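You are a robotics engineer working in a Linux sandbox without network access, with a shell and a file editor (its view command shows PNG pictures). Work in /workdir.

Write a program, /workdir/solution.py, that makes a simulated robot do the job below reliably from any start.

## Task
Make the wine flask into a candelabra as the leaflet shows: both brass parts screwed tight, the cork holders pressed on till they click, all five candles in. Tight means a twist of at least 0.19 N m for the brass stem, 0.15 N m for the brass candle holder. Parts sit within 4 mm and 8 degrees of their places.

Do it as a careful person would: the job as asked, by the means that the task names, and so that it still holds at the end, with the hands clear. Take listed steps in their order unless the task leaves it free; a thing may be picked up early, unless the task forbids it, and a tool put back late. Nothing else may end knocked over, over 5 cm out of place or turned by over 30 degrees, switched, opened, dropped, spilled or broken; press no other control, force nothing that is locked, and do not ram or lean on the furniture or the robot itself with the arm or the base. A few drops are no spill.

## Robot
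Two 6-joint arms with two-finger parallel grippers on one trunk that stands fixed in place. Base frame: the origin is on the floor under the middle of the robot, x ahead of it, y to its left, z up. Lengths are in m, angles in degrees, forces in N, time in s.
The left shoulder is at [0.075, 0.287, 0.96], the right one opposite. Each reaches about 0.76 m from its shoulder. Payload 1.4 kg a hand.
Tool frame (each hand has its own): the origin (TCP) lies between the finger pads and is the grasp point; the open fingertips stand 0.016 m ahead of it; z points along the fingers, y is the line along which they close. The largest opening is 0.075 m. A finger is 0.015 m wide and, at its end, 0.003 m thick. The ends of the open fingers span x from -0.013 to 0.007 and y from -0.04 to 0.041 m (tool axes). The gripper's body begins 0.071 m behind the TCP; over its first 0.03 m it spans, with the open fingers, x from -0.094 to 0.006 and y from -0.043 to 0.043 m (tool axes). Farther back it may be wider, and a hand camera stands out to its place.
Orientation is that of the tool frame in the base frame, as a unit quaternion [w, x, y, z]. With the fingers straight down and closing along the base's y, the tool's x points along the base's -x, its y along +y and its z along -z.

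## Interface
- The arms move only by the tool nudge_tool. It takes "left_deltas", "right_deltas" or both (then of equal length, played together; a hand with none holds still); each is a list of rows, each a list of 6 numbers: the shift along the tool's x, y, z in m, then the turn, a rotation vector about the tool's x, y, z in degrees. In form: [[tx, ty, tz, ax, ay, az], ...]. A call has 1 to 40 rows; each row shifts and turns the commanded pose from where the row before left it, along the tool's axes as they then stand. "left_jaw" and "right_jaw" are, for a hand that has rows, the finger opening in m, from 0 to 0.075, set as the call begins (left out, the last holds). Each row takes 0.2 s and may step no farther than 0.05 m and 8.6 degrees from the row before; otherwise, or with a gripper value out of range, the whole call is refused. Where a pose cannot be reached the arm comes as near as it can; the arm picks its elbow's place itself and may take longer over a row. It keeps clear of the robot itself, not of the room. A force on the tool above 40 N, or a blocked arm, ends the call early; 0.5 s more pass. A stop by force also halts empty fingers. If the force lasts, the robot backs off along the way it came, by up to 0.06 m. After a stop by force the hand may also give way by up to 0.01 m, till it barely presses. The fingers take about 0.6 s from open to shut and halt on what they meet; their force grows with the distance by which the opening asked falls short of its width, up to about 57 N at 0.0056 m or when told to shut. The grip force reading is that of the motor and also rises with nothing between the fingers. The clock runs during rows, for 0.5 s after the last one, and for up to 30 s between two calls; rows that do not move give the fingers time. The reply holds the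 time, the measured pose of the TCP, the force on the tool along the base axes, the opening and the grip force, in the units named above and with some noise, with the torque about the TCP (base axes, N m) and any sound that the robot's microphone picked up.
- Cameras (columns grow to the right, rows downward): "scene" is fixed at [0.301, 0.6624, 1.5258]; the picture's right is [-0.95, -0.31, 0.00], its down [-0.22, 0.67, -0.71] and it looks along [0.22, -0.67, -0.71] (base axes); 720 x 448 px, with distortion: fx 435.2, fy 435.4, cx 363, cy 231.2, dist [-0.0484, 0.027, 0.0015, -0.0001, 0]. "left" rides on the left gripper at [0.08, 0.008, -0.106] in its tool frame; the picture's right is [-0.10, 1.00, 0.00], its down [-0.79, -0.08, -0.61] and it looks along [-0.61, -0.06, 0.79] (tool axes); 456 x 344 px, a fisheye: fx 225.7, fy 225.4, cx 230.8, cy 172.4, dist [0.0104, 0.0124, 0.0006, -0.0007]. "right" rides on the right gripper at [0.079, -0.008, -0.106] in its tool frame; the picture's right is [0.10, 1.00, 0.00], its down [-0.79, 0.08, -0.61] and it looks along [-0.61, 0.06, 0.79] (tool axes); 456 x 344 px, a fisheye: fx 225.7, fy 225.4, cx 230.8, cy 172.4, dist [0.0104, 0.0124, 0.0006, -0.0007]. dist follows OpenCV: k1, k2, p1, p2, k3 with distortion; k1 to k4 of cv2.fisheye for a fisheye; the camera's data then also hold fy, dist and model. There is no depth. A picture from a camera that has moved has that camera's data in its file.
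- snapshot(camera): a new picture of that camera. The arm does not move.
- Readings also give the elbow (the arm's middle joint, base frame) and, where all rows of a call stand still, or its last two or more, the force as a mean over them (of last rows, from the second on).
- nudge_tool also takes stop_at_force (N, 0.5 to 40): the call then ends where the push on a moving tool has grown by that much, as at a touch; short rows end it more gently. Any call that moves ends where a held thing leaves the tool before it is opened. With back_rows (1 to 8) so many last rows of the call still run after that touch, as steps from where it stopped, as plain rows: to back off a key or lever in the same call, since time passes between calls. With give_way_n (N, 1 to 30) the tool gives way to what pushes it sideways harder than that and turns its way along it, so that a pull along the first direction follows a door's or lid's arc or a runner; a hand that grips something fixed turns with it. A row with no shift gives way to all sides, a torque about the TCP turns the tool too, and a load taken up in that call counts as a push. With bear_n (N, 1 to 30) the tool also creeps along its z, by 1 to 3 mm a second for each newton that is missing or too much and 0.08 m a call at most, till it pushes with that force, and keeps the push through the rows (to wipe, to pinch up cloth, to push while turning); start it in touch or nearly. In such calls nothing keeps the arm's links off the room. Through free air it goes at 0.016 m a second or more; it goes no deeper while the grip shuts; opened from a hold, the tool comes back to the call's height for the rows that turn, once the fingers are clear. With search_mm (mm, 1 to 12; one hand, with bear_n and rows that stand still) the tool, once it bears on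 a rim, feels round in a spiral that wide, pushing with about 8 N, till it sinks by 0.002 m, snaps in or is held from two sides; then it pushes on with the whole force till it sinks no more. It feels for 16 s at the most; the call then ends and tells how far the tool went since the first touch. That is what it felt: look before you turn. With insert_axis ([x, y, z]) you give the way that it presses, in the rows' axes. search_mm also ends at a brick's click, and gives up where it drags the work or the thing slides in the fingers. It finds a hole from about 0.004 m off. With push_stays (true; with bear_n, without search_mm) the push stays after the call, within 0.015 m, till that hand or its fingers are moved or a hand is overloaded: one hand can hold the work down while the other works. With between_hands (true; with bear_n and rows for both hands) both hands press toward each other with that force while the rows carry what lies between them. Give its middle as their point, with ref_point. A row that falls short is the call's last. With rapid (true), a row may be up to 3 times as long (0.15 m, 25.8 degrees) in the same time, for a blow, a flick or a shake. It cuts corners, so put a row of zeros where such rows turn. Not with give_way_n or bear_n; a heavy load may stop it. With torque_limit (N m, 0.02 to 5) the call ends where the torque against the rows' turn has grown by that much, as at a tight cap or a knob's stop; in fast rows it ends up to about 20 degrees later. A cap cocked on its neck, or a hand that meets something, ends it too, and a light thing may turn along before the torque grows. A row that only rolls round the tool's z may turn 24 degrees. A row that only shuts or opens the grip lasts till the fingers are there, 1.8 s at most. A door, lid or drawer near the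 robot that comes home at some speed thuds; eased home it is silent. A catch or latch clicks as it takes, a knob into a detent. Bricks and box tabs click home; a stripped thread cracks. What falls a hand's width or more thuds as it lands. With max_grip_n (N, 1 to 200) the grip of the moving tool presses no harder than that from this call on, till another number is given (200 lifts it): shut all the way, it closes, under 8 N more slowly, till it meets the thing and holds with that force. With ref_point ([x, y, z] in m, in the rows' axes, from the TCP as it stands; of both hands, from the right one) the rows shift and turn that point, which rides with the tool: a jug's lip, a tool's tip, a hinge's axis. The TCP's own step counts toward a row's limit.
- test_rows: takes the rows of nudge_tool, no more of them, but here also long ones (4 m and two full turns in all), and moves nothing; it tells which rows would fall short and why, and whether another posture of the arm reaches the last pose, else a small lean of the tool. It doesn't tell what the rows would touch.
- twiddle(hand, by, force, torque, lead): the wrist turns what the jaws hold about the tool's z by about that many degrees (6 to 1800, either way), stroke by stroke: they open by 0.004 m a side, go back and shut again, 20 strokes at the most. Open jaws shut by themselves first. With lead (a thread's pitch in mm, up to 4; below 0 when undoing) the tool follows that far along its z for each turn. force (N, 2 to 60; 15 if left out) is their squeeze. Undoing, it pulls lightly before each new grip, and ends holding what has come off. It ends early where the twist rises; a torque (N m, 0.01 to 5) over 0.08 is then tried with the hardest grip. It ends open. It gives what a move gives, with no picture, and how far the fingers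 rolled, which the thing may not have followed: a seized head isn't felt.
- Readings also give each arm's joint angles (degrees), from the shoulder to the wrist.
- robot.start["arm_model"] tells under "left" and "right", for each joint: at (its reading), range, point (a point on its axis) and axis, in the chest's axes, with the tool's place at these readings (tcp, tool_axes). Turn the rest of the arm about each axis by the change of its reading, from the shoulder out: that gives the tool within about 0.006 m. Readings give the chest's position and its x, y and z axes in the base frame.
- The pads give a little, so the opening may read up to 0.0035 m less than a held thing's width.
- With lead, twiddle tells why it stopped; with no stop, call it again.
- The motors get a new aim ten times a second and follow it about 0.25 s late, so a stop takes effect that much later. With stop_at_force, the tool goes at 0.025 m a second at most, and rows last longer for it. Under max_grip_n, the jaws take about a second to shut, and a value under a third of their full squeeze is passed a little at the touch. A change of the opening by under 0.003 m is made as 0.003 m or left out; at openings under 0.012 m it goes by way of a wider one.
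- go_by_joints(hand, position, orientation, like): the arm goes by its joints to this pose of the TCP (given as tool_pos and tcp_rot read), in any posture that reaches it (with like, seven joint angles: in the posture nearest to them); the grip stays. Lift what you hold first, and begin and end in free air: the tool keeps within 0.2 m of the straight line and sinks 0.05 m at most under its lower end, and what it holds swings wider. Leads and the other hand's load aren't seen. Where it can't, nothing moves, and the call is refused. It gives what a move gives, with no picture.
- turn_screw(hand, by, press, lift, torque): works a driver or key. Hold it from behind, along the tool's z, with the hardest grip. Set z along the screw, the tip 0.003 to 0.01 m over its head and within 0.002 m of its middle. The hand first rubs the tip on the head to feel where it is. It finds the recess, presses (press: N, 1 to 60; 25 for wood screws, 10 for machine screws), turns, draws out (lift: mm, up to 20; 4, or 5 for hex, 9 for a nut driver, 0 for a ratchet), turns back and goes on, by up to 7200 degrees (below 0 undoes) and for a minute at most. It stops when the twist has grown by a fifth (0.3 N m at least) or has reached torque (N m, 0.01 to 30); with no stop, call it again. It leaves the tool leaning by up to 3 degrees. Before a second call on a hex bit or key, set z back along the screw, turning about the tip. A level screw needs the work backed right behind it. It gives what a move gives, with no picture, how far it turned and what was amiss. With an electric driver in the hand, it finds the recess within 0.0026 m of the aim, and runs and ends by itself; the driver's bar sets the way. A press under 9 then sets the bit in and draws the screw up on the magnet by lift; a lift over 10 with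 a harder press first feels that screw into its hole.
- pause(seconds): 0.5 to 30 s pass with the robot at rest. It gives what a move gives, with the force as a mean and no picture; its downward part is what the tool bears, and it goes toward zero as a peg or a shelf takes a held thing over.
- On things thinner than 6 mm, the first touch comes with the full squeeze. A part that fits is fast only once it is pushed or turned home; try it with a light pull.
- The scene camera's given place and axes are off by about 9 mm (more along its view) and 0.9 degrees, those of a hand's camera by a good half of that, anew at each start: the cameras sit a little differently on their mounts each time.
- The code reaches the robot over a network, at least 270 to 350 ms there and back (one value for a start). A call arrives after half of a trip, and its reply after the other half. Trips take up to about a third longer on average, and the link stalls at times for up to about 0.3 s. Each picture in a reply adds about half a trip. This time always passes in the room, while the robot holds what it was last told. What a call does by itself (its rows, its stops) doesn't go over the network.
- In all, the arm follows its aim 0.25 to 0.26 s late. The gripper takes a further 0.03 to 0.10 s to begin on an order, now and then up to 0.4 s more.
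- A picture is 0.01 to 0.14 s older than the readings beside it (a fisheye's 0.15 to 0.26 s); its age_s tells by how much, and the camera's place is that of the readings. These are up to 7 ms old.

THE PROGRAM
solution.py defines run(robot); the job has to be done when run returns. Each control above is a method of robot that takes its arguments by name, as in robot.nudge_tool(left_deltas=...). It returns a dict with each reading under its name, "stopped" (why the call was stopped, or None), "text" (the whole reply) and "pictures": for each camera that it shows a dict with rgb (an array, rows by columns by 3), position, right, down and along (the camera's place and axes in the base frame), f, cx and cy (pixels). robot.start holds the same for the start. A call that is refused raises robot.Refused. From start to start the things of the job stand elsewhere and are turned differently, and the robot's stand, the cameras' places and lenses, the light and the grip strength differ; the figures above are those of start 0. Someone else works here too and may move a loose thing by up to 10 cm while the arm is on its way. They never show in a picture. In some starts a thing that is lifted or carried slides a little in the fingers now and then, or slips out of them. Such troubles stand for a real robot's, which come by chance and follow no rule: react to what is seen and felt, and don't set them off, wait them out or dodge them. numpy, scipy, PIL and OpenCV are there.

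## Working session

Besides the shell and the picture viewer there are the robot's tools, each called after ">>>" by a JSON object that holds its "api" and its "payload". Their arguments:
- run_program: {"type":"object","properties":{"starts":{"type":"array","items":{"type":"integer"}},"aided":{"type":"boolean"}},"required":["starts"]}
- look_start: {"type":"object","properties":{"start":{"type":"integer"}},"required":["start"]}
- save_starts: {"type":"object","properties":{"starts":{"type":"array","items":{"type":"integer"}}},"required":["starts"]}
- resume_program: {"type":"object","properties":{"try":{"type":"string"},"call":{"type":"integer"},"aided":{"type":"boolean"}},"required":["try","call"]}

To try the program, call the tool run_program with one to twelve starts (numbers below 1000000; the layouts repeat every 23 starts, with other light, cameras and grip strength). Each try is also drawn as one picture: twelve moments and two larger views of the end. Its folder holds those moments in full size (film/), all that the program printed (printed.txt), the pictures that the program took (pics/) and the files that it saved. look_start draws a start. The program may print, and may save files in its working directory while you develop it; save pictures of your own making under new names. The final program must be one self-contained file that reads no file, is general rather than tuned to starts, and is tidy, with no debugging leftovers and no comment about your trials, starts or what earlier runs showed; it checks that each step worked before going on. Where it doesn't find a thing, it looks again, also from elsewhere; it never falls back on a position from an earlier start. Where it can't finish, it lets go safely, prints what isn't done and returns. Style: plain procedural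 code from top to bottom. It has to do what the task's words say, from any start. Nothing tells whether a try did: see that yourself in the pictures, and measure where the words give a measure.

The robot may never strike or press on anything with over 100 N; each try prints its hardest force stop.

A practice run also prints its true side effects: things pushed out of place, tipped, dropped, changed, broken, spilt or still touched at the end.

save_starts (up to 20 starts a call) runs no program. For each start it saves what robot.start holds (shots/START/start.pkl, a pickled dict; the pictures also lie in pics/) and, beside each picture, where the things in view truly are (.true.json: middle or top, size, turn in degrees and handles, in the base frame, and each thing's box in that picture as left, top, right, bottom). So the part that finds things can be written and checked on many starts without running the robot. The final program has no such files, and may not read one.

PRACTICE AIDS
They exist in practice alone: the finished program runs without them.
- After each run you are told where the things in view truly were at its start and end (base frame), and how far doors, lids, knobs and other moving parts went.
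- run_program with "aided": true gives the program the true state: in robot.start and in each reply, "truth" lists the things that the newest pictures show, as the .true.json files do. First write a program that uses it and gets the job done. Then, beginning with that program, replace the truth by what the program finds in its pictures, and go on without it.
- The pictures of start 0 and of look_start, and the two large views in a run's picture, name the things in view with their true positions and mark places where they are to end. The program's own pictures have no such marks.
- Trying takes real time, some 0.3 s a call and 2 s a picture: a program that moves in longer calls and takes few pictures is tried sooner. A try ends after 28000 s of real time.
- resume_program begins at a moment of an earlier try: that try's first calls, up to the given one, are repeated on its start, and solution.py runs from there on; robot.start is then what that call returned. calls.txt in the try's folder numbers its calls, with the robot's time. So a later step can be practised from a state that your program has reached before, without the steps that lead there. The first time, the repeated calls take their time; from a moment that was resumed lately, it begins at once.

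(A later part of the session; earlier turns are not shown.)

```bash
cd /workdir && cat src/g_plan.py src/j_job.py
```

```text
# ---------------------------------------------------------------- planning ways, views and grasps

CAMERA_TILT = 37.7
LIFT = 50
BODY = ([0, 0, 830], [190, 410, 45]), ([-100, 0, 1200], [90, 130, 400])     # middle and half size of stand and trunk
LINKS = np.array([(0, 70), (0.33, 55), (0.66, 55), (1, 75), (1.25, 80),     # balls along the chain's points
                  (1.5, 62), (1.7, 54), (1.85, 48), (2, 48), (2.5, 52), (3, 56), (4, 42)])
SWEEP = np.array([7, 7, 6, 4, 3, 2])        # about how far the hand goes for a degree of each joint
HOLDS = {                                   # width, heights at which to pinch, squeeze and weight in N
    'flask': (30, [168], 200, 15), 'stem': (36, [11], 200, 1), 'pan': (58, [9.5], 40, 0.5),
    'dark': (18, [9.5], 200, 0.3), 'pale': (18, [9.5], 200, 0.3), 'bead': (26, [13], 40, 0.1),
    'dish': (44, [9], 40, 0.2), 'holder': (27.6, [17], 200, 1), 'cork': (24, [17], 200, 0),
    'red': (13, [30, 45, 60], 30, 0.1), 'white': (13, [30, 45, 60], 30, 0.1)}


@cache
def hand_balls(opening):
    """Balls (x, y, z, radius) that fill a hand with its camera, in tool axes."""
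    sections = np.array(FINGER + ((16, -2, 2, 0, 1),))
    filling = [(x, y, -80, 22) for x in (-86, -61, -36, -11) for y in (-32, 0, 32)]
    filling += [(x, side * (opening / 2 + 17), z, 14) for x, z in ((-90, -66), (-90, -80), (-68, -66), (0, -66))
                for side in (-1, 1)]
    filling += [(-44, 0, -125, 40), (10, 0, -122, 18), (35, 0, -122, 18), (60, 0, -120, 18),
                (88, -9, -117, 18), (88, 9, -117, 18)]
    for z in (15, 11, 3, -6, -16, -28, -41, -54):
        back, front, inner, outer = (np.interp(z, sections[:, 0], column) for column in sections.T[1:])
        r = (outer - inner) / 2
        filling += [(x, side * (opening / 2 + inner + r), z, r)
                    for x in np.linspace(back + r, front - r, 2 + (z < 0)) for side in (-1, 1)]
    return np.array(filling)


def balls(hand, q, opening, held=None):
    """The centres and radii of balls that fill an arm and what it holds."""
    local = hand_balls(round(opening))
    if held:
        local = np.r_[local, np.pad(held['p'] + held['form']['skin'] @ held['R'].T, ((0, 0), (0, 1)))]
    p, R = true_pose(hand, q, ARM[hand]['errors'])
    links = (1 - abs(LINKS[:, :1] - np.arange(6))).clip(0) @ np.stack(chain(hand, q)[0], -2)
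    return np.concatenate([links, p[..., None, :] + local[:, :3] @ R.mT], -2), np.r_[LINKS[:, 1], local[:, 3]]


def room(points, things, hand=None):
    """About how far points are from these things, from this hand's arm and from all that stands around."""
    height = points[..., 2] - TABLE
    limits = [clearance(points, things), height, 870 - points[..., 0]]
    limits += [norm((abs(points - centre) - half).clip(0)) for centre, half in BODY]
    if JOB.get('surveyed') and every('flask'):
        limits += [np.maximum(on_grid(JOB['leaflet'], points - height[..., None] * [0.3, 0, 0]), height - 330),
                   np.maximum(on_grid(JOB['clutter'], points) - 15, height - 100)]
    else:
        limits.append(np.maximum(230 - points[..., 0], height - 215))
    if hand:
        centres, radii = balls(hand, joints(hand), ARM[hand]['opening'], ARM[hand]['held'])
        limits.append((cdist(points.reshape(-1, 3), centres) - radii - 26).min(1).reshape(height.shape))
    return np.min(limits, 0)


def gaps(hand, q, opening, things=None):
    """How far an arm keeps from these things; with none given, with its load and from all else."""
    held = ARM[hand]['held'] if things is None else None
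    centres, radii = balls(hand, q, opening, held)
    centres, radii = centres[:, 5:], radii[5:]
    free = room(centres, others(held), OTHER[hand]) if things is None else room(centres, things)
    free = np.minimum(free, norm((centres - SHOULDER[hand])[..., :2]) - 70 + 200 * (radii > 46)) - radii
    if held:
        return np.minimum(free.min(1), 8 + 0.4 * on_grid(JOB['inside'], forward(hand, q)[0]))
    return free.min(1)


def spare(hand, q, ends, wanted):
    """By how much the gaps are wider than needed; near the ends of a way, less is needed."""
    gap = gaps(hand, np.r_[ends, q], ARM[hand]['opening'])
    return gap[2:] - np.minimum(wanted, (gap[:2] - 3 + wanted / 100 * cdist(q * SWEEP, ends * SWEEP)).min(1))


def waypoints(hand, ends):
    """Random joint angles above and behind both ends of a way, and in the free air between."""
    p, R = forward(hand, ends)
    offsets = DICE.normal(size=(30, 2, 3)) * 0.3 + DICE.random((30, 2, 1)) * UP - DICE.random((30, 2, 1)) * R[..., 2]
    near = inverse(hand, p + unit(offsets) * np.geomspace(25, 330, 30)[:, None, None], R)
    swing, reach, height, pitch = DICE.uniform([-60, 220, -110, 0], [60, 450, 140, 60], (40, 4)).T
    far = inverse(hand, SHOULDER[hand] + reach[:, None] * level(swing) + np.outer(height, UP), attitude(swing, pitch))
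    return np.concatenate([q[margin > 3] for q, margin in (near, far)])


def route(hand, p, R):
    """A clear way through joint space to a tool pose, or None. Only the legs of the shortest way so far are tested."""
    goal, margin = aim(hand, p, R)
    ends = np.array([joints(hand), goal])
    for wanted in (22, 22, 14, 7) if margin > 0 else ():
        nodes = np.r_[waypoints(hand, ends), ARM[hand].get('trail', ends)[1:-1]]
        nodes = np.r_[ends, nodes[spare(hand, nodes, ends, wanted) > 0]]
        legs = (nodes - nodes[:, None]) * SWEEP
        costs, tested = norm(legs) + 60, np.zeros(legs.shape[:2], bool)
        for _ in range(100):
            onward, path = dijkstra(costs, indices=1, return_predecessors=True)[1], [0]
            if onward[0] < 0:
                break
            while path[-1] != 1:
                path.append(onward[path[-1]])
            untested = [leg for leg in zip(path, path[1:]) if not tested[leg]]
            if not untested:
                return nodes[path]
            a, b = untested[0]
            tested[a, b] = tested[b, a] = True
            q = np.linspace(nodes[a], nodes[b], int(norm(legs[a, b]) / 12) + 5)
            margins = spare(hand, q, ends, wanted)
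            if margins.min() < 0:
                snag = ((q[margins.argmin()] - nodes) * SWEEP)[:, None]
                share = (np.vecdot(snag, legs) / (norm(legs) ** 2 + 1)).clip(0, 1)
                costs[(norm(share[..., None] * legs - snag) < 45) & ~tested] *= 1.3
                costs[a, b] = costs[b, a] = np.inf
    return None


def take(hand, path):
    """Goes along a way, easing into and out of each leg."""
    ARM[hand]['trail'], rows = path, []
    for a, b in zip(path, path[1:]):
        count = int(max(norm((b - a) * SWEEP) / 36, norm(b - a) / 6)) + 3
        rows += list(a + np.outer(0.5 - 0.5 * np.cos(np.linspace(0, np.pi, count)[1:]), b - a))
    follow(hand, rows, still=3)


def travel(hand, p, R):
    path = route(hand, p, R)
    if path is None:
        raise RuntimeError('no clear way for the %s arm' % hand)
    take(hand, path)
    anchor(hand)


def park(hand):
    p = np.array([250, -400 * SIDE[hand], 1030])
    if norm(tool(hand)[0] - p) > 30:
        travel(hand, p, attitude(0, 20))


def viewpoint(hand, target, slopes, across=np.zeros(3), sink=0):
    """The cost and the pose of the best view of a point: near, clear, not through the fingers, across a direction,
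    and with room for the other hand to sink that far."""
    distance, swing, slope, aside, above = DICE.uniform([170, -80, slopes[0], -25, 12],
                                                        [360, 80, slopes[1], 25, 28], (900, 5)).T
    swing += heading(target - SHOULDER[hand])
    sight = attitude(swing, 90 - slope)[..., 2]
    R = attitude(swing + aside, 90 - slope - CAMERA_TILT + above)
    p = target - distance[:, None] * sight - R @ ARM[hand]['camera']['p']
    margin = aim(hand, p, R)[1]
    cost = np.where(margin > 4, distance / 80 + 3 * (sight @ across) ** 2 + (aside / 50) ** 2, np.inf)
    ok = np.isfinite(cost)
    gap = np.min([gaps(hand, aim(hand, p[ok] + rise * UP, R[ok])[0], ARM[hand]['opening']) for rise in {0, sink}], 0)
    view = room(target - sight[ok, None] * np.arange(45, 170, 12)[:, None], THINGS, OTHER[hand]).min(1)
    cost[ok] += np.where(gap > 18, 20 / gap.clip(1), np.inf) + 12 / (view.clip(0) + 3)
    return cost.min(), hand, p[cost.argmin()], R[cost.argmin()]


def face(hands, *view):
    """Takes the one of these hands that gets the best view there. Returns that hand, or None."""
    for _ in range(3):
        cost, hand, p, R = min(viewpoint(hand, *view) for hand in hands)
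        path = route(hand, p, R) if cost < np.inf else None
        say('  watch', hand, cost, norm(p + R @ ARM[hand]['camera']['p'] - view[0]).round(), path is not None)
        if path is not None:
            take(hand, path)
            return hand
    return None


def wide(kind):
    """How far the fingers open around a part."""
    return min(OPEN, HOLDS[kind][0] + (14 if kind in CANDLES else 24))


@cache
def grasps(kind):
    """Tool poses in a part's axes, by grasp and by the part's symmetry, and how poor each grasp is.
    From a poorness of 4 on, a grasp only serves to shift the part."""
    wooden, heights = kind in WOODEN, HOLDS[kind][1]
    ways = [(-27 * wooden, height, 0, pitch, 0, min(2, ((pitch - 37) / 20) ** 2) + 1.5 * (pitch < 0))
            for height in heights for pitch in range(-110, 146, 5)]
    if wooden:
        ways += [(-27, 5, 0, pitch, 0, 6) for pitch in range(150, 231, 10)]
        for yaw in range(0, 360, 15):
            ways += [(-PEG, 23, yaw, pitch, 0, 8) for pitch in (0, 15, 30, 45, 55)]
            ways += [(-27, 7, yaw, 90, roll, 6) for roll in (-90, 90)]
        ways += [(-PEG, 27, yaw, pitch, 0, 8) for yaw in (-90, 90) for pitch in range(-70, 71, 5)]
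    elif kind == 'stem':
        ways += [(-12, 11, 0, 90, roll, 6) for roll in (-90, 90)]
    elif kind not in ('flask', *CANDLES):
        top = SHAPES[kind]['size'][2]
        for pitch in (44, 46, 48, *range(50, 62)):
            ways += [(0, 1.35 * heights[0], 0, pitch, 0, 4), (-3, min(1.55 * heights[0], top + 3), 0, pitch, 0, 7)]
        ways += [(-x, top - z, 0, pitch + 180, 0, 4 + poor) for x, z, _, pitch, _, poor in ways if 25 < abs(pitch) < 56]
        ways += [(0, top / 2, 0, 90, roll, 8) for roll in (-90, 90) if top > 20]
    x, height, yaw, pitch, roll, poor = np.array(ways).T
    symmetries = spin(2, np.arange(0, 360, 180 if wooden else 10))
    R = symmetries @ attitude(yaw, pitch, roll)[:, None]
    return np.matvec(symmetries, np.c_[x, 0 * x, height][:, None]) - R @ PINCH, R, poor[:, None]


def efforts(hand, kind, p, R, rise, things, least=4):
    """How awkward it is to come down to each tool pose from this far above;
    infinite where it is out of reach or leaves less than the least gap."""
    cost = np.where(abs(R[..., 2, 1]) < 0.4, (R[..., 2, 1] / 0.15) ** 2, np.inf)
    for height, opening in ((4, wide(kind)), (rise, wide(kind)), (rise / 3, HOLDS[kind][0])):
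        ok = np.isfinite(cost)
        q, margin = aim(hand, p[ok] + height * UP, R[ok])
        gap, reached = np.full(len(q), -99.0), margin > max(least, 1)
        gap[reached] = gaps(hand, q[reached], opening, things)
        strain = 5 / margin.clip(1) + ((q[:, 4] - 90) / 90) ** 2 + (q[:, 5] / 120) ** 2 + (q[:, 0] / 70) ** 2
        strain += (q[:, 0] - 48).clip(0) ** 2 / 30 + (50 - q[:, 2]).clip(0) ** 2 / 80
        cost[ok] += np.where(gap > least, strain + 6 / gap.clip(1) - gap.clip(None, 0), np.inf)
    return cost


def options(kind, p, R, rise, things):
    """The efforts of holding a part at this pose, by hand, grasp and symmetry. After setbacks, narrower gaps do."""
    points, axes, _ = grasps(kind)
    least = min(4, 5 - JOB['setbacks'])
    return np.array([efforts(hand, kind, p + points @ R.T, R @ axes, rise, things, least) for hand in HANDS])


def picks(thing, ghosts=()):
    return options(thing['kind'], *pose(thing), LIFT, others(thing) + list(ghosts)) + grasps(thing['kind'])[2]


def best_grasp(kind, here, there):
    """The cost, the hand and the grasp that suit two sets of options best. After setbacks, chance has a say."""
    total = here + there.min(2, keepdims=True)
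    total += JOB['setbacks'] * (0.3 * DICE.random(total.shape) + DICE.uniform(-0.7, 0.7, (2, 1, 1)))
    hand, *index = np.unravel_index(total.argmin(), total.shape)
    return total.min(), HANDS[hand], [part[tuple(index)] for part in grasps(kind)[:2]]


def holding(thing, p, R):
    """The tool pose that brings a held thing to this pose."""
    R = R @ thing['R'].T
    return p - R @ thing['p'], R


def turns_of(thing, p, R, rise):
    """The turns that leave a held part looking as at this pose, after their efforts."""
    turns = R @ spin(2, np.arange(0, 360, 180 if thing['kind'] in WOODEN else 5))
    return efforts(thing['parent'], thing['kind'], *holding(thing, p + 3 * UP, turns), rise, others(thing), -6), turns


def handiest(thing, p, R, rise):
    cost, turns = turns_of(thing, p, R, rise)
    if np.isinf(cost.min()):
        raise RuntimeError('the %s does not lie in the fingers as it should' % NAMES[thing['kind']])
    return turns[cost.argmin()]


def free_places(thing, ghosts, count):
    """Random poses in which a part would rest on the bare table, the roomiest first: upright, as it lies or lay,
    on its side if that is upside down, and as it hangs in fingers that point down."""
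    before = thing['lay'] if thing['parent'] in HANDS else pose(thing)[1]
    ways = [np.eye(3), ON_ITS_ROD if thing['kind'] == 'stem' else before]
    if before[2, 2] < -0.7:
        ways += [spin(0, 90)] * 3
    if thing['parent'] in HANDS:
        ways.append(attitude(0, 10) @ thing['R'])
    found, within_reach = [], (GRID[..., 0] < 600) & (abs(GRID[..., 1] + 50) < 480)
    for cell in DICE.permutation(GRID[(JOB['free'] > 20) & within_reach])[:2500]:
        p, R = settle(thing['kind'], cell, spin(2, DICE.uniform(0, 360)) @ ways[len(found) % len(ways)])
        skin = p + thing['form']['skin'] @ R.T
        wanted = dict(free=8, clutter=70, inside=35 if abs(R[2, 2]) > 0.7 else 85)
        margin = min(25, *(on_grid(JOB[layer], skin).min() - least for layer, least in wanted.items()))
        if margin > 0 and (margin := min(margin, clearance(skin, others(thing) + ghosts).min() - 24)) > 0:
            found.append((-margin, len(found), p, R))
            if len(found) == 2 * count:
                break
    return [(p, R) for _, _, p, R in sorted(found)[:count]]


# ---------------------------------------------------------------- the job

ROD = 82                                    # height of the rod's end over the stem's rim


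def stack(kind, below, height, entry):
    if not mounted(kind):
        mount(kind, mounted(below)[0], height * UP, entry)


def on_peg(kind, height):
    """Puts a part on the farthest peg that lacks one."""
    pegs = [(arm, np.array([x, 0, height])) for arm in mounted(*WOODEN) for x in (-PEG, PEG)
            if clearance(spot(arm, [x, 0, height])[None], mounted(kind))[0] > 20]
    if pegs:
        mount(kind, *max(pegs, key=lambda peg: spot(*peg)[0]), 26.4 - height)


def empty_sockets():
    return [socket for socket in mounted('cork', 'holder')
            if not any(candle['parent'] is socket for candle in mounted(*CANDLES))]


def check_upright():
    """A candle that leans in its socket has to be taken out and put in anew."""
    for candle in mounted(*CANDLES):
        if tilt(candle) > max(4.5, tilt(candle['parent']) + 1.5) + 0.5 * candle.setdefault('resets', 0):
            JOB['fallen'].add(candle['kind'])
            candle.update(mounted=False, resets=candle['resets'] + 1)
            raise RuntimeError('the %s leans' % NAMES[candle['kind']])


def set_candle():
    """Fills the socket that is farthest from the arm which fetches the candles, so that none stands in the way."""
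    search(['rack'], 8)
    if not every('rack'):
        raise RuntimeError('the candles were not found')
    shoulder = min(SHOULDER.values(), key=lambda shoulder: norm(shoulder - every('rack')[0]['p']))
    for socket in sorted(empty_sockets(), key=lambda socket: -norm(middle(socket) - shoulder))[:1]:
        mount('white' if socket['kind'] == 'holder' else 'red', socket, 16 * UP, 12)
    check_upright()


def review():
    """Looks the finished candelabra over, and puts back any candle that has come out."""
    while empty_sockets():
        set_candle()
    for candle in mounted(*CANDLES):
        if not is_on(candle):
            JOB['fallen'].add(candle['kind'])
            lose(candle, 'is not in its holder')
    check_upright()


def back_off(hand):
    """Lets go of what a hand isn't carrying, and lifts it clear."""
    held = ARM[hand]['held']
    if held and ARM[hand]['opening'] < 2:
        JOB['fallen'].add(held['kind'])
        mislay(held)
        held = None
    ARM[hand].update(held=held, load=(HOLDS[held['kind']][3] if held else 0) * UP)
    relax(hand)
    if not held:
        grip(hand, ARM[hand]['opening'] + 14)
    if gaps(hand, joints(hand)[None], ARM[hand]['opening'])[0] < 15 and not (held and held['kind'] == 'flask'):
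        p, R = tool(hand)
        glide(hand, p + 70 * UP, R, step=5, touching=True)
    if held:
        check_hold(photograph(hand), held)


def set_aside(hand):
    """Puts what a hand holds on a free place of the table, or just over it if the fingers would get there first."""
    thing = ARM[hand]['held']
    if not thing:
        return
    park(OTHER[hand])
    places = [settle('flask', middle(thing), np.eye(3))] if thing['kind'] == 'flask' else free_places(thing, [], 40)
    if not places:
        raise RuntimeError('there is no place for the %s' % NAMES[thing['kind']])
    places = [(p + drop * UP, R, drop) for p, R in places for drop in (0, 12, 25)]
    put_down(thing, *min(places, key=lambda where: turns_of(thing, *where[:2], LIFT)[0].min() + 2 * where[2])[:2])


def clear_hands():
    """Leaves both hands empty and away from the work, as far as that can be done."""
    for action in (back_off, set_aside, park):
        for hand in HANDS:
            try:
                action(hand)
            except Exception as trouble:
                print('While clearing the hands:', trouble)
                say('CLEARING', trouble, '' if isinstance(trouble, RuntimeError) else _tb.format_exc())


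def attempt(action, *arguments):
    """Does a step. When something goes wrong, it clears the hands, looks again and starts the step anew."""
    for count in range(7):
        JOB['setbacks'] = count
        try:
            for thing in every('flask', 'rack') if count else ():
                look_at(middle(thing))
            action(*arguments)
            return True
        except Exception as trouble:
            print('Trouble:', trouble)
            say('TROUBLE', trouble, '' if isinstance(trouble, RuntimeError) else _tb.format_exc())
            clear_hands()
            keep()
    return False


STEPS = [('look the table over', survey),
         ('stand the flask within reach', set_flask),
         ('lay out the parts', lay_out),
         ('put the brass stem on', stack, 'stem', 'flask', 189, 12),
         ('screw the brass stem tight', screw, 'stem'),
         ('put the copper pan on', stack, 'pan', 'stem', 22, ROD - 22),
         ('put the dark arm on', stack, 'dark', 'stem', 32.4, ROD - 32.4),
         ('put the pale arm across it', stack, 'pale', 'dark', 0, ROD - 39.4),
         ('put the bead on', stack, 'bead', 'stem', 46.4, ROD - 46.4),
         ('put the middle drip dish on', stack, 'dish', 'stem', 70.4, ROD - 70.4),
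         ('put the brass holder on', stack, 'holder', 'stem', 77, ROD - 77),
         ('screw the brass holder tight', screw, 'holder'),
         ('see where the pegs are', find_cross),
         *[('put a drip dish on a peg', on_peg, 'dish', 14)] * 4,
         *[('press a cork holder onto a peg', on_peg, 'cork', 16)] * 4,
         *[('put a candle in', set_candle)] * 5,
         ('look the candelabra over', review)]


def run(robot):
    if not resume(robot):
        begin_arms(robot)
        begin_scene(robot.start['pictures'])
        JOB['steps'] = list(STEPS)
    steps = JOB['steps']
    while steps and attempt(*steps[0][1:]):
        steps.pop(0)
        say('STEP', steps and steps[0][0])
        keep()
    clear_hands()
    if steps:
        print('Not done: ' + ', '.join(dict.fromkeys(step[0] for step in steps)))
    else:
        print('The candelabra is complete.')
```

```bash
cd /workdir && cat src/i_mount.py
```

```text
# ---------------------------------------------------------------- putting parts on

HOVER = 16
LEAN = 0.1
ON_SEAT = np.array([0.3, 0.3, 0.4, 1, 1, 0])        # how a part may sit off on its seat
SWIVEL = np.array([0.2, 0.2, 0.5, 0.3, 0.3, 5])     # a wooden arm is also free to turn there
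SLANT = np.array([0.2, 0.2, 0, 2.5, 2.5, 0])        # and a candle to lean


def seat_pose(kind, base, seat, height=0.0):
    """The pose of a part this high over its seat. The dark arm goes along the table, the pale one across it."""
    R = pose(base)[1] if kind == 'pale' else turn_onto(UP, pose(base)[1][:, 2])
    return spot(base, seat + height * UP), R @ spin(2, 90)


def bring(kind, base, seat, entry):
    """Picks up the handiest part of a kind so that it can go on its seat, if need be after shifting it."""
    for count in range(1, 6):
        if len(every(kind)) < KIT[kind]:
            search([kind], 12 if len(every(kind)) == len(mounted(kind)) else 2)
        parts = [thing for thing in every(kind) if not thing['mounted']]
        if not parts:
            raise RuntimeError('no %s was found' % NAMES[kind])
        parts = [thing for thing in parts if thing['parent'] is base] or parts
        goal = options(kind, *seat_pose(kind, base, seat), entry + HOVER, others(*parts))
        goal += np.where(grasps(kind)[2] < 4, 0, np.inf)
        plans = [(*best_grasp(kind, picks(thing), goal), thing) for thing in parts]
        cost, hand, grasp, thing = min(plans, key=lambda plan: plan[0])
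        if cost < picks(thing).min() + (goal + grasps(kind)[2]).min() + 3 * count ** 2:
            say('bring', kind, cost)
            fetch(thing, hand, grasp)
            return thing
        shift(min(parts, key=lambda thing: picks(thing).min()), goal, [])
    raise RuntimeError('no way was found to bring the %s' % NAMES[kind])


def sight_work(picture, focus, *but):
    """Fits the candelabra as a whole, so that its small parts aren't mistaken for something behind them."""
    parts = [thing for kind in KIT for thing in mounted(kind) if thing not in but]
    fit = track(picture, as_one(picture, parts, focus), least=0.4, upset=6 * ON_TABLE)
    say('  see all', picture['hand'][0], '%.2f %.0f' % (fit['score'], fit['surprise']), fit['upset'])
    return fit['good']


def inspect(hand, focus):
    """Looks at a point of the candelabra and at the part that is held there. Tells whether both were seen."""
    picture = photograph(hand)
    seen = sight_work(picture, focus)
    parts = [(clearance(focus[None], [thing])[0], thing['number'], thing) for thing in mounted(*KIT)]
    for distance, _, thing in sorted(parts):
        if distance < 50:
            whole = thing['kind'] in WOODEN and norm((focus - middle(thing))[:2]) < 20
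            fit = track(picture, thing, None if whole else focus, 0.45)
            say('  see', thing['kind'], hand[0], '%.2f %.0f' % (fit['score'], fit['surprise']))
            seen |= fit['good']
    if ARM[OTHER[hand]]['held']:
        pinch = spot(OTHER[hand], PINCH)
        track(picture, as_one(picture, [ARM[OTHER[hand]]['fingers']], pinch), pinch, 0.4)
    return all([check_hold(picture, arm['held']) for arm in ARM.values() if arm['held']]) and seen


def offset(thing, base, seat, height=0.0):
    """How far a part is from this height over its seat, by what both hands see."""
    if not any([inspect(hand, spot(base, seat + height * UP)) for hand in (thing['parent'], OTHER[thing['parent']])]):
        raise RuntimeError('the %s and its seat cannot be seen' % NAMES[thing['kind']])
    return pose(thing)[0] - spot(base, seat + height * UP)


def watch(hand, target, sink, sideways):
    """Takes a hand to where its camera sees the other hand's work, from the side or more from the front."""
    closing = tool(OTHER[hand])[1][:, 1]
    face([hand], target, (5, 25), np.cross(closing, UP) if sideways else 1.3 * closing, sink)


def line_up(thing, base, seat, entry, symmetry, bias):
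    """Brings a held part just over where it goes on, so that the arc of a dip meets that place."""
    hand, off = thing['parent'], offset(thing, base, seat, entry)
    for count in range(7):
        mouth, R = seat_pose(thing['kind'], base, seat, entry)
        arc = jacobian(hand, joints(hand), thing['p'])[:3, 1]
        miss = norm(off - bias - off[2] * arc / arc[2])
        askew = between(pose(thing)[1][:, 2], R[:, 2])
        say('  line', off.round(2), 'miss %.2f askew %.1f' % (miss, askew))
        if miss < 0.4 + 0.03 * count and askew < 2.5 and 0.8 < off[2] < 8:
            return
        if miss > 5 or askew > 2.5:
            glide(hand, *holding(thing, mouth + (7 if askew < 5 else 12) * UP, R @ symmetry), step=3)
        elif not 1.5 < off[2] < 7:
            dip(hand, thing['p'], off[2] - 4.5)
        trim(hand, thing['p'], mouth + bias, 0.3 if miss < 2 else 0.8, arc)
        off = offset(thing, base, seat, entry)


def enter(thing, base, seat, entry, symmetry):
    """Gets a held part started on its rod, peg or socket. After a miss it looks from another side,
    as it does at once for the pale arm, which hides the rod from the hand that holds it."""
    hand = thing['parent']
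    for count in range(-(thing['kind'] == 'pale'), 6):
        watch(OTHER[hand], spot(base, seat + (entry - 8) * UP), entry + HOVER, count % 2 == 0)
        line_up(thing, base, seat, entry, symmetry, 0.2 * max(count - 1, 0) * level(137.5 * count))
        if count < 0:
            continue
        if not dip(hand, thing['p'], pose(thing)[0][2] - spot(base, seat + (entry - min(entry, 6)) * UP)[2]):
            say('  wiggle', (pose(thing)[0] - spot(base, seat + entry * UP)).round(1))
            wiggle(hand)
        loosen(mounted('flask')[0], 0.4 * ON_TABLE)
        off = offset(thing, base, seat, entry)
        say('  DIP', thing['kind'], count, off.round(1), lag(hand).round(1))
        if norm(off[:2]) < 2.5 and off[2] < (0.7 - norm(off[:2]) if thing['kind'] == 'cork' else -2.5):
            return
        dip(hand, thing['p'], off[2] - 5)
        loosen(thing, about_pinch(thing, IN_FINGERS))
    raise RuntimeError('the %s does not go on' % NAMES[thing['kind']])


def lower(thing, base, seat, height):
    """Slides a held part, which its rod or socket guides, to this height over its seat."""
    hand = thing['parent']
    p, R = tool(hand)
    drop = pose(thing)[0][2] - spot(base, seat + height * UP)[2]
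    if abs(drop) > 12:
        glide(hand, p - drop * pose(base)[1][:, 2], R, step=4, touching=True)
        drop -= p[2] - tool(hand)[0][2]
    if abs(drop) > 1.5 and not dip(hand, thing['p'], drop):
        wiggle(hand)


def square(pale, dark, seat, symmetry):
    """Turns the pale arm on the rod, just over the dark one, till their notches face each other."""
    lower(pale, dark, seat, 19)
    for _ in range(4):
        offset(pale, dark, seat, 14)
        p, R = seat_pose('pale', dark, seat, 19)
        skew = turn_vector(pose(pale)[1] @ (R @ symmetry).T)
        say('  skew', skew, (pose(pale)[0] - p).round(1))
        if norm(skew / [2, 2, 0.8]) < 1:
            return
        glide(pale['parent'], *holding(pale, p, R @ symmetry), step=3, touching=True)


def rock(thing, p, R, angle):
    """Rocks a held part round and round about this pose, which levers it off an edge."""
    hand, phase = thing['parent'], np.linspace(0, 720, 25)
    leans = angle * np.sin(np.radians(phase / 4))[:, None] * (level(phase) + 0.3 * level(1.5 * phase)[:, :1] * UP)
    follow(hand, [aim(hand, *holding(thing, p, turn(lean) @ R))[0] for lean in leans], touching=True)


def slide_down(thing, base, seat, symmetry):
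    """Takes a part that is started on its rod, peg or socket down to its seat."""
    for count in range(12):
        if count % 4 == 0 and thing['kind'] == 'pale':
            square(thing, base, seat, symmetry)
        lower(thing, base, seat, 0)
        height = offset(thing, base, seat)[2]
        say('  down', (pose(thing)[0] - spot(base, seat)).round(1), turn_vector(pose(thing)[1] @ (seat_pose(thing['kind'], base, seat)[1] @ symmetry).T).round(1))
        if height < 3:
            return
        if count % 4 < 3:
            p, R = seat_pose(thing['kind'], base, seat, height - 5)
            rock(thing, p, R @ symmetry, 3 + 1.5 * (count % 4))
    raise RuntimeError('the %s does not go down' % NAMES[thing['kind']])


def press(hand):
    """Bears down on what a hand holds, harder and harder till it clicks, and steers against any drift.
    The push leans a little toward the flask's foot, so that the flask doesn't tip."""
    p, R = tool(hand)
    lean, steer = LEAN * level(heading(mounted('flask')[0]['p'] - p)), 0 * UP
    for push in np.arange(3, 31, 1.5):
        moved = tool(hand)[0] - p
        if JOB['clicks'] or norm(moved / [10, 10, 22]) > 1:
            break
        steer = steer - 0.12 * moved * [1, 1, 0]
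        ARM[hand]['load'] = steer + push * (lean - UP)
        q = aim(hand, p + moved * UP, R)[0]
        play(hand, [q + bearing(hand, q) + FRICTION * [0, 1, 0, 0, 0, 0]], still=2)
    say('  PRESS', push, JOB['clicks'], (tool(hand)[0] - p).round(1))
    ARM[hand]['load'] = 0 * UP
    relax(hand)


def click_on(cork, base, seat, symmetry):
    """Presses a cork holder that is started on its peg till it clicks."""
    hand = cork['parent']
    for _ in range(3):
        press(hand)
        if JOB['clicks']:
            return
        off = offset(cork, base, seat)
        say('  no click', off.round(1))
        if norm(off[:2]) > 4:
            break
        p, R = seat_pose('cork', base, seat, off[2] - 3)
        rock(cork, p, R @ symmetry, 3)
    if norm(off) > 3:
        raise RuntimeError('the cork holder does not click on')


def sits(thing, hand):
    """Tells whether a hand's camera shows a part on its seat."""
    picture, seat = photograph(hand), thing['p']
    sight_work(picture, middle(thing), thing)
    for other in mounted(*KIT):
        if other is not thing and norm(middle(other) - middle(thing)) < 100 and other['kind'] != 'dark':
            track(picture, other)
    if thing['kind'] in WOODEN:
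        fit = track(picture, thing, least=0.4, upset=SWIVEL, of=(mounted('dark') + [thing])[0])
    else:
        fit = track(picture, thing, least=0.4, upset=[1, 1, 4, 4, 4, 0])
    say('  ON', thing['kind'], hand[0], '%.2f %.2f %.2f' % (fit['score'], fit['colour'], fit['shown']), fit['upset'], (thing['p'] - seat).round(1), tilt(thing).round(1))
    upright = tilt(thing) < (12 if thing['kind'] in CANDLES else 9)
    return fit['good'] and fit['colour'] > 0.15 and norm(thing['p'] - seat) < 3 and upright


def is_on(thing):
    """Looks from several sides whether a part is on its seat."""
    for hand, slopes in zip(HANDS * 2, ((10, 30), (10, 30), (30, 60), (30, 60))):
        park(OTHER[hand])
        if face([hand], middle(thing), slopes) and sits(thing, hand):
            return True
    return False


def fell_on(kind, base, seat):
    """Tells whether a part that went missing lies on its seat."""
    if kind not in JOB['fallen'] or len(every(kind)) >= KIT[kind]:
        return False
    thing = add(kind, base, seat, pose(base)[1].T @ seat_pose(kind, base, seat)[1], ON_SEAT)
    try:
        thing['mounted'] = is_on(thing)
    finally:
        if not thing['mounted']:
            forget(thing)
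    return thing['mounted']


def mount(kind, base, seat, entry):
    """Puts a part on its seat. It meets its rod, peg or socket at the height entry over that seat."""
    if len(every(kind)) < KIT[kind]:
        search([kind], 3)
    if fell_on(kind, base, seat):
        return
    thing = bring(kind, base, seat, entry)
    hand = thing['parent']
    p, R = seat_pose(kind, base, seat)
    symmetry = R.T @ handiest(thing, p, R, entry + HOVER)
    travel(hand, *holding(thing, p + (entry + HOVER) * UP, R @ symmetry))
    JOB['clicks'] = 0
    enter(thing, base, seat, entry, symmetry)
    if kind == 'cork':
        click_on(thing, base, seat, symmetry)
    else:
        slide_down(thing, base, seat, symmetry)
    hang(thing, base, ON_SEAT + SWIVEL * (kind == 'dark') / 3 + SLANT * (kind in CANDLES))
    R = turn_onto(thing['R'][:, 2], UP) @ thing['R']
    if kind == 'pale':
        R = spin(2, 90 * np.sign(R[1, 0]))
    thing.update(p=seat.copy(), R=R, mounted=True)
    let_go(hand, thing, min(entry + HOVER, 35))
    if not any([sits(thing, looking) for looking in HANDS]) and not is_on(thing):
        JOB['fallen'].add(kind)
        lose(thing, 'did not stay on')


# ---------------------------------------------------------------- screwing

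THREADS = {'stem': (184.5, 3), 'holder': (73.5, 1)}         # height when screwed down, and pitch


def twist(hand):
    """The clockwise torque that the hand exerts, judged by how far the joints trail their commands."""
    q = joints(hand)
    J = jacobian(hand, q, PINCH) * np.repeat([np.degrees(1e-3), 1], 3)[:, None]
    way = np.linalg.solve(J, [0, 0, 0, 0, 0, -1])
    torques = (lag(hand) - bearing(hand, q) - FRICTION * np.tanh(20 * way)) * STIFFNESS
    likely = np.diag([3, 3, 6, 0.1, 0.1, 1]) ** 2
    noise = np.diag(FRICTION * STIFFNESS * [0.4, 0.6, 0.6, 0.5, 0.2, 0.15]) ** 2
    return -(likely @ J @ np.linalg.solve(J.T @ likely @ J + noise, torques))[5]


def waist(thing):
    return spot(thing, (HOLDS[thing['kind']][1][0] + 1) * UP)


def sight_screwed(thing, hand):
    """Sees how deep a brass part is on its thread. The wooden arms are no help, as they may have turned along."""
    picture = photograph(hand)
    seen = sight_work(picture, waist(thing), thing, *mounted(*WOODEN))
    return track(picture, thing, waist(thing), 0.45)['good'] or seen


def reach_for(thing):
    """Puts the open fingers over a mounted part, at the start of the widest clockwise stroke that a hand can make."""
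    kind, plans = thing['kind'], []
    for hand in HANDS:
        for pitch in (25, 30, 35):
            yaws = heading(middle(thing) - SHOULDER[hand]) + np.arange(55, -51, -5)
            R = attitude(yaws, pitch)
            cost = efforts(hand, kind, waist(thing) - R @ PINCH, R, 20, others(thing))
            R = max(np.split(R, np.flatnonzero(cost > 8)), key=len)[1:]
            plans.append((-len(R), np.median(cost), hand, pitch, R))
    _, _, hand, _, stroke = min(plans)
    if len(stroke) < 5:
        raise RuntimeError('the %s cannot be got at' % NAMES[kind])
    park(OTHER[hand])
    grip(hand, wide(kind))
    travel(hand, waist(thing) - stroke[0] @ PINCH + 20 * UP, stroke[0])
    sight_screwed(thing, hand)
    return hand, stroke


def wring(thing, hand, stroke, limit):
    """Grips a mounted part and turns it through a stroke, or till the twist passes a limit. The hand bears down,
    so that the thread takes and the flask stays put. Returns the twists, and how far the flask was dragged."""
    flask = mounted('flask')[0]
    loosen(thing, [0.05, 0.05, 0.4, 0.1, 0.1, 0])
    if not sight_screwed(thing, hand):
        raise RuntimeError('the %s cannot be seen' % NAMES[thing['kind']])
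    if norm((spot(hand, PINCH) - waist(thing)) / [5, 5, 12]) > 1:
        glide(hand, waist(thing) - stroke[0] @ PINCH, stroke[0], step=4)
    centre_on(hand, waist(thing), 1.8)
    grip(hand, 0)
    if ARM[hand]['opening'] < HOLDS[thing['kind']][0] - 6:
        raise RuntimeError('the %s was not caught' % NAMES[thing['kind']])
    centre, felt = np.r_[waist(thing)[:2], spot(hand, PINCH)[2]], []
    ARM[hand]['load'] = -8 * UP
    for R in np.array_split(stroke, len(stroke) // 6 + 1):
        follow(hand, aim(hand, centre - R @ PINCH, R)[0], touching=True, still=0)
        felt.append(twist(hand))
        if felt[-1] > limit or norm((spot(hand, PINCH) - centre)[:2]) > 9:
            break
    ARM[hand]['load'] = 0 * UP
    relax(hand)
    drift = (spot(hand, PINCH) - centre) * [1, 1, 0]
    say('  stroke', np.array(felt), thing['p'].round(1), flask['p'].round(1), ARM[hand]['opening'], drift.round(1))
    if norm(drift) > 3:
        flask['p'] += drift
    loosen(flask, (0.3 + 0.4 * norm(drift)) * ON_TABLE)
    grip(hand, wide(thing['kind']))
    return felt, norm(drift)


def screw(kind):
    """Turns a brass part clockwise, stroke by stroke, till it is down and takes a twist well over what is asked."""
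    thing, (down, pitch) = mounted(kind)[0], THREADS[kind]
    hand, stroke = reach_for(thing)
    say('screw', kind, hand, len(stroke))
    advance = pitch * norm(turn_vector(stroke[-1] @ stroke[0].T)) / 360
    felt, free, stiff = [], 0.15, 0
    for _ in range(int(6 / advance) + 4):
        twists, dragged = wring(thing, hand, stroke, free + 0.35)
        felt += twists
        free = min(np.median(felt[:12] + [0.15] * 4), 0.3)
        firm = max(twists) > free + 0.35
        stiff = (stiff + 1) * (firm or (max(twists) if dragged > 5 else min(felt[-3:])) > free + 0.22)
        if (firm or stiff > 1) and thing['p'][2] < down + 1.1 * stiff:
            R = tool(hand)[1]
            glide(hand, waist(thing) - R @ PINCH + 20 * UP, R)
            sight_screwed(thing, hand)
            return
        if stiff > 2:
            raise RuntimeError('the %s jams on its thread' % NAMES[kind])
        thing['p'][2] -= 0 if stiff else np.clip(thing['p'][2] - down, 0, 0.7 * advance)
        follow(hand, aim(hand, waist(thing) - stroke @ PINCH, stroke)[0][::-1], still=2)
    raise RuntimeError('the %s does not get tight' % NAMES[kind])


def find_cross():
    """Sees how far the wooden arms have turned along with the screwing."""
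    arms = mounted('dark') + mounted('pale')
    for hand in HANDS:
        park(OTHER[hand])
        face([hand], middle(arms[0]) + 30 * UP, (30, 60))
        picture = photograph(hand)
        solids = blockers(hand, *arms)
        spread = np.diag([2, 2, 2, 0.5, 0.5, 2.5]) ** 2
        fits = [[match(picture, arm['form'], pose(arm)[0], R @ pose(arm)[1], spread, solids) for arm in arms]
                for R in spin(2, np.arange(0, 180, 6))]
        scores = [dark['score'] + pale['score'] + 0.1 * (dark['colour'] + pale['colour']) for dark, pale in fits]
        say('cross', np.array(scores))
        loosen(mounted('flask')[0], 2 * ON_TABLE)
        arms[0]['R'] = spin(2, 6 * np.argmax(scores)) @ arms[0]['R']
        loosen(arms[0], 0.6 * SWIVEL)
        take_bearings(picture)
        if not any([track(picture, arm)['good'] for arm in arms]):
            raise RuntimeError('the wooden arms cannot be seen')
        say('  heading', [heading(pose(arm)[1][:, 0]).round(1) for arm in arms])
```

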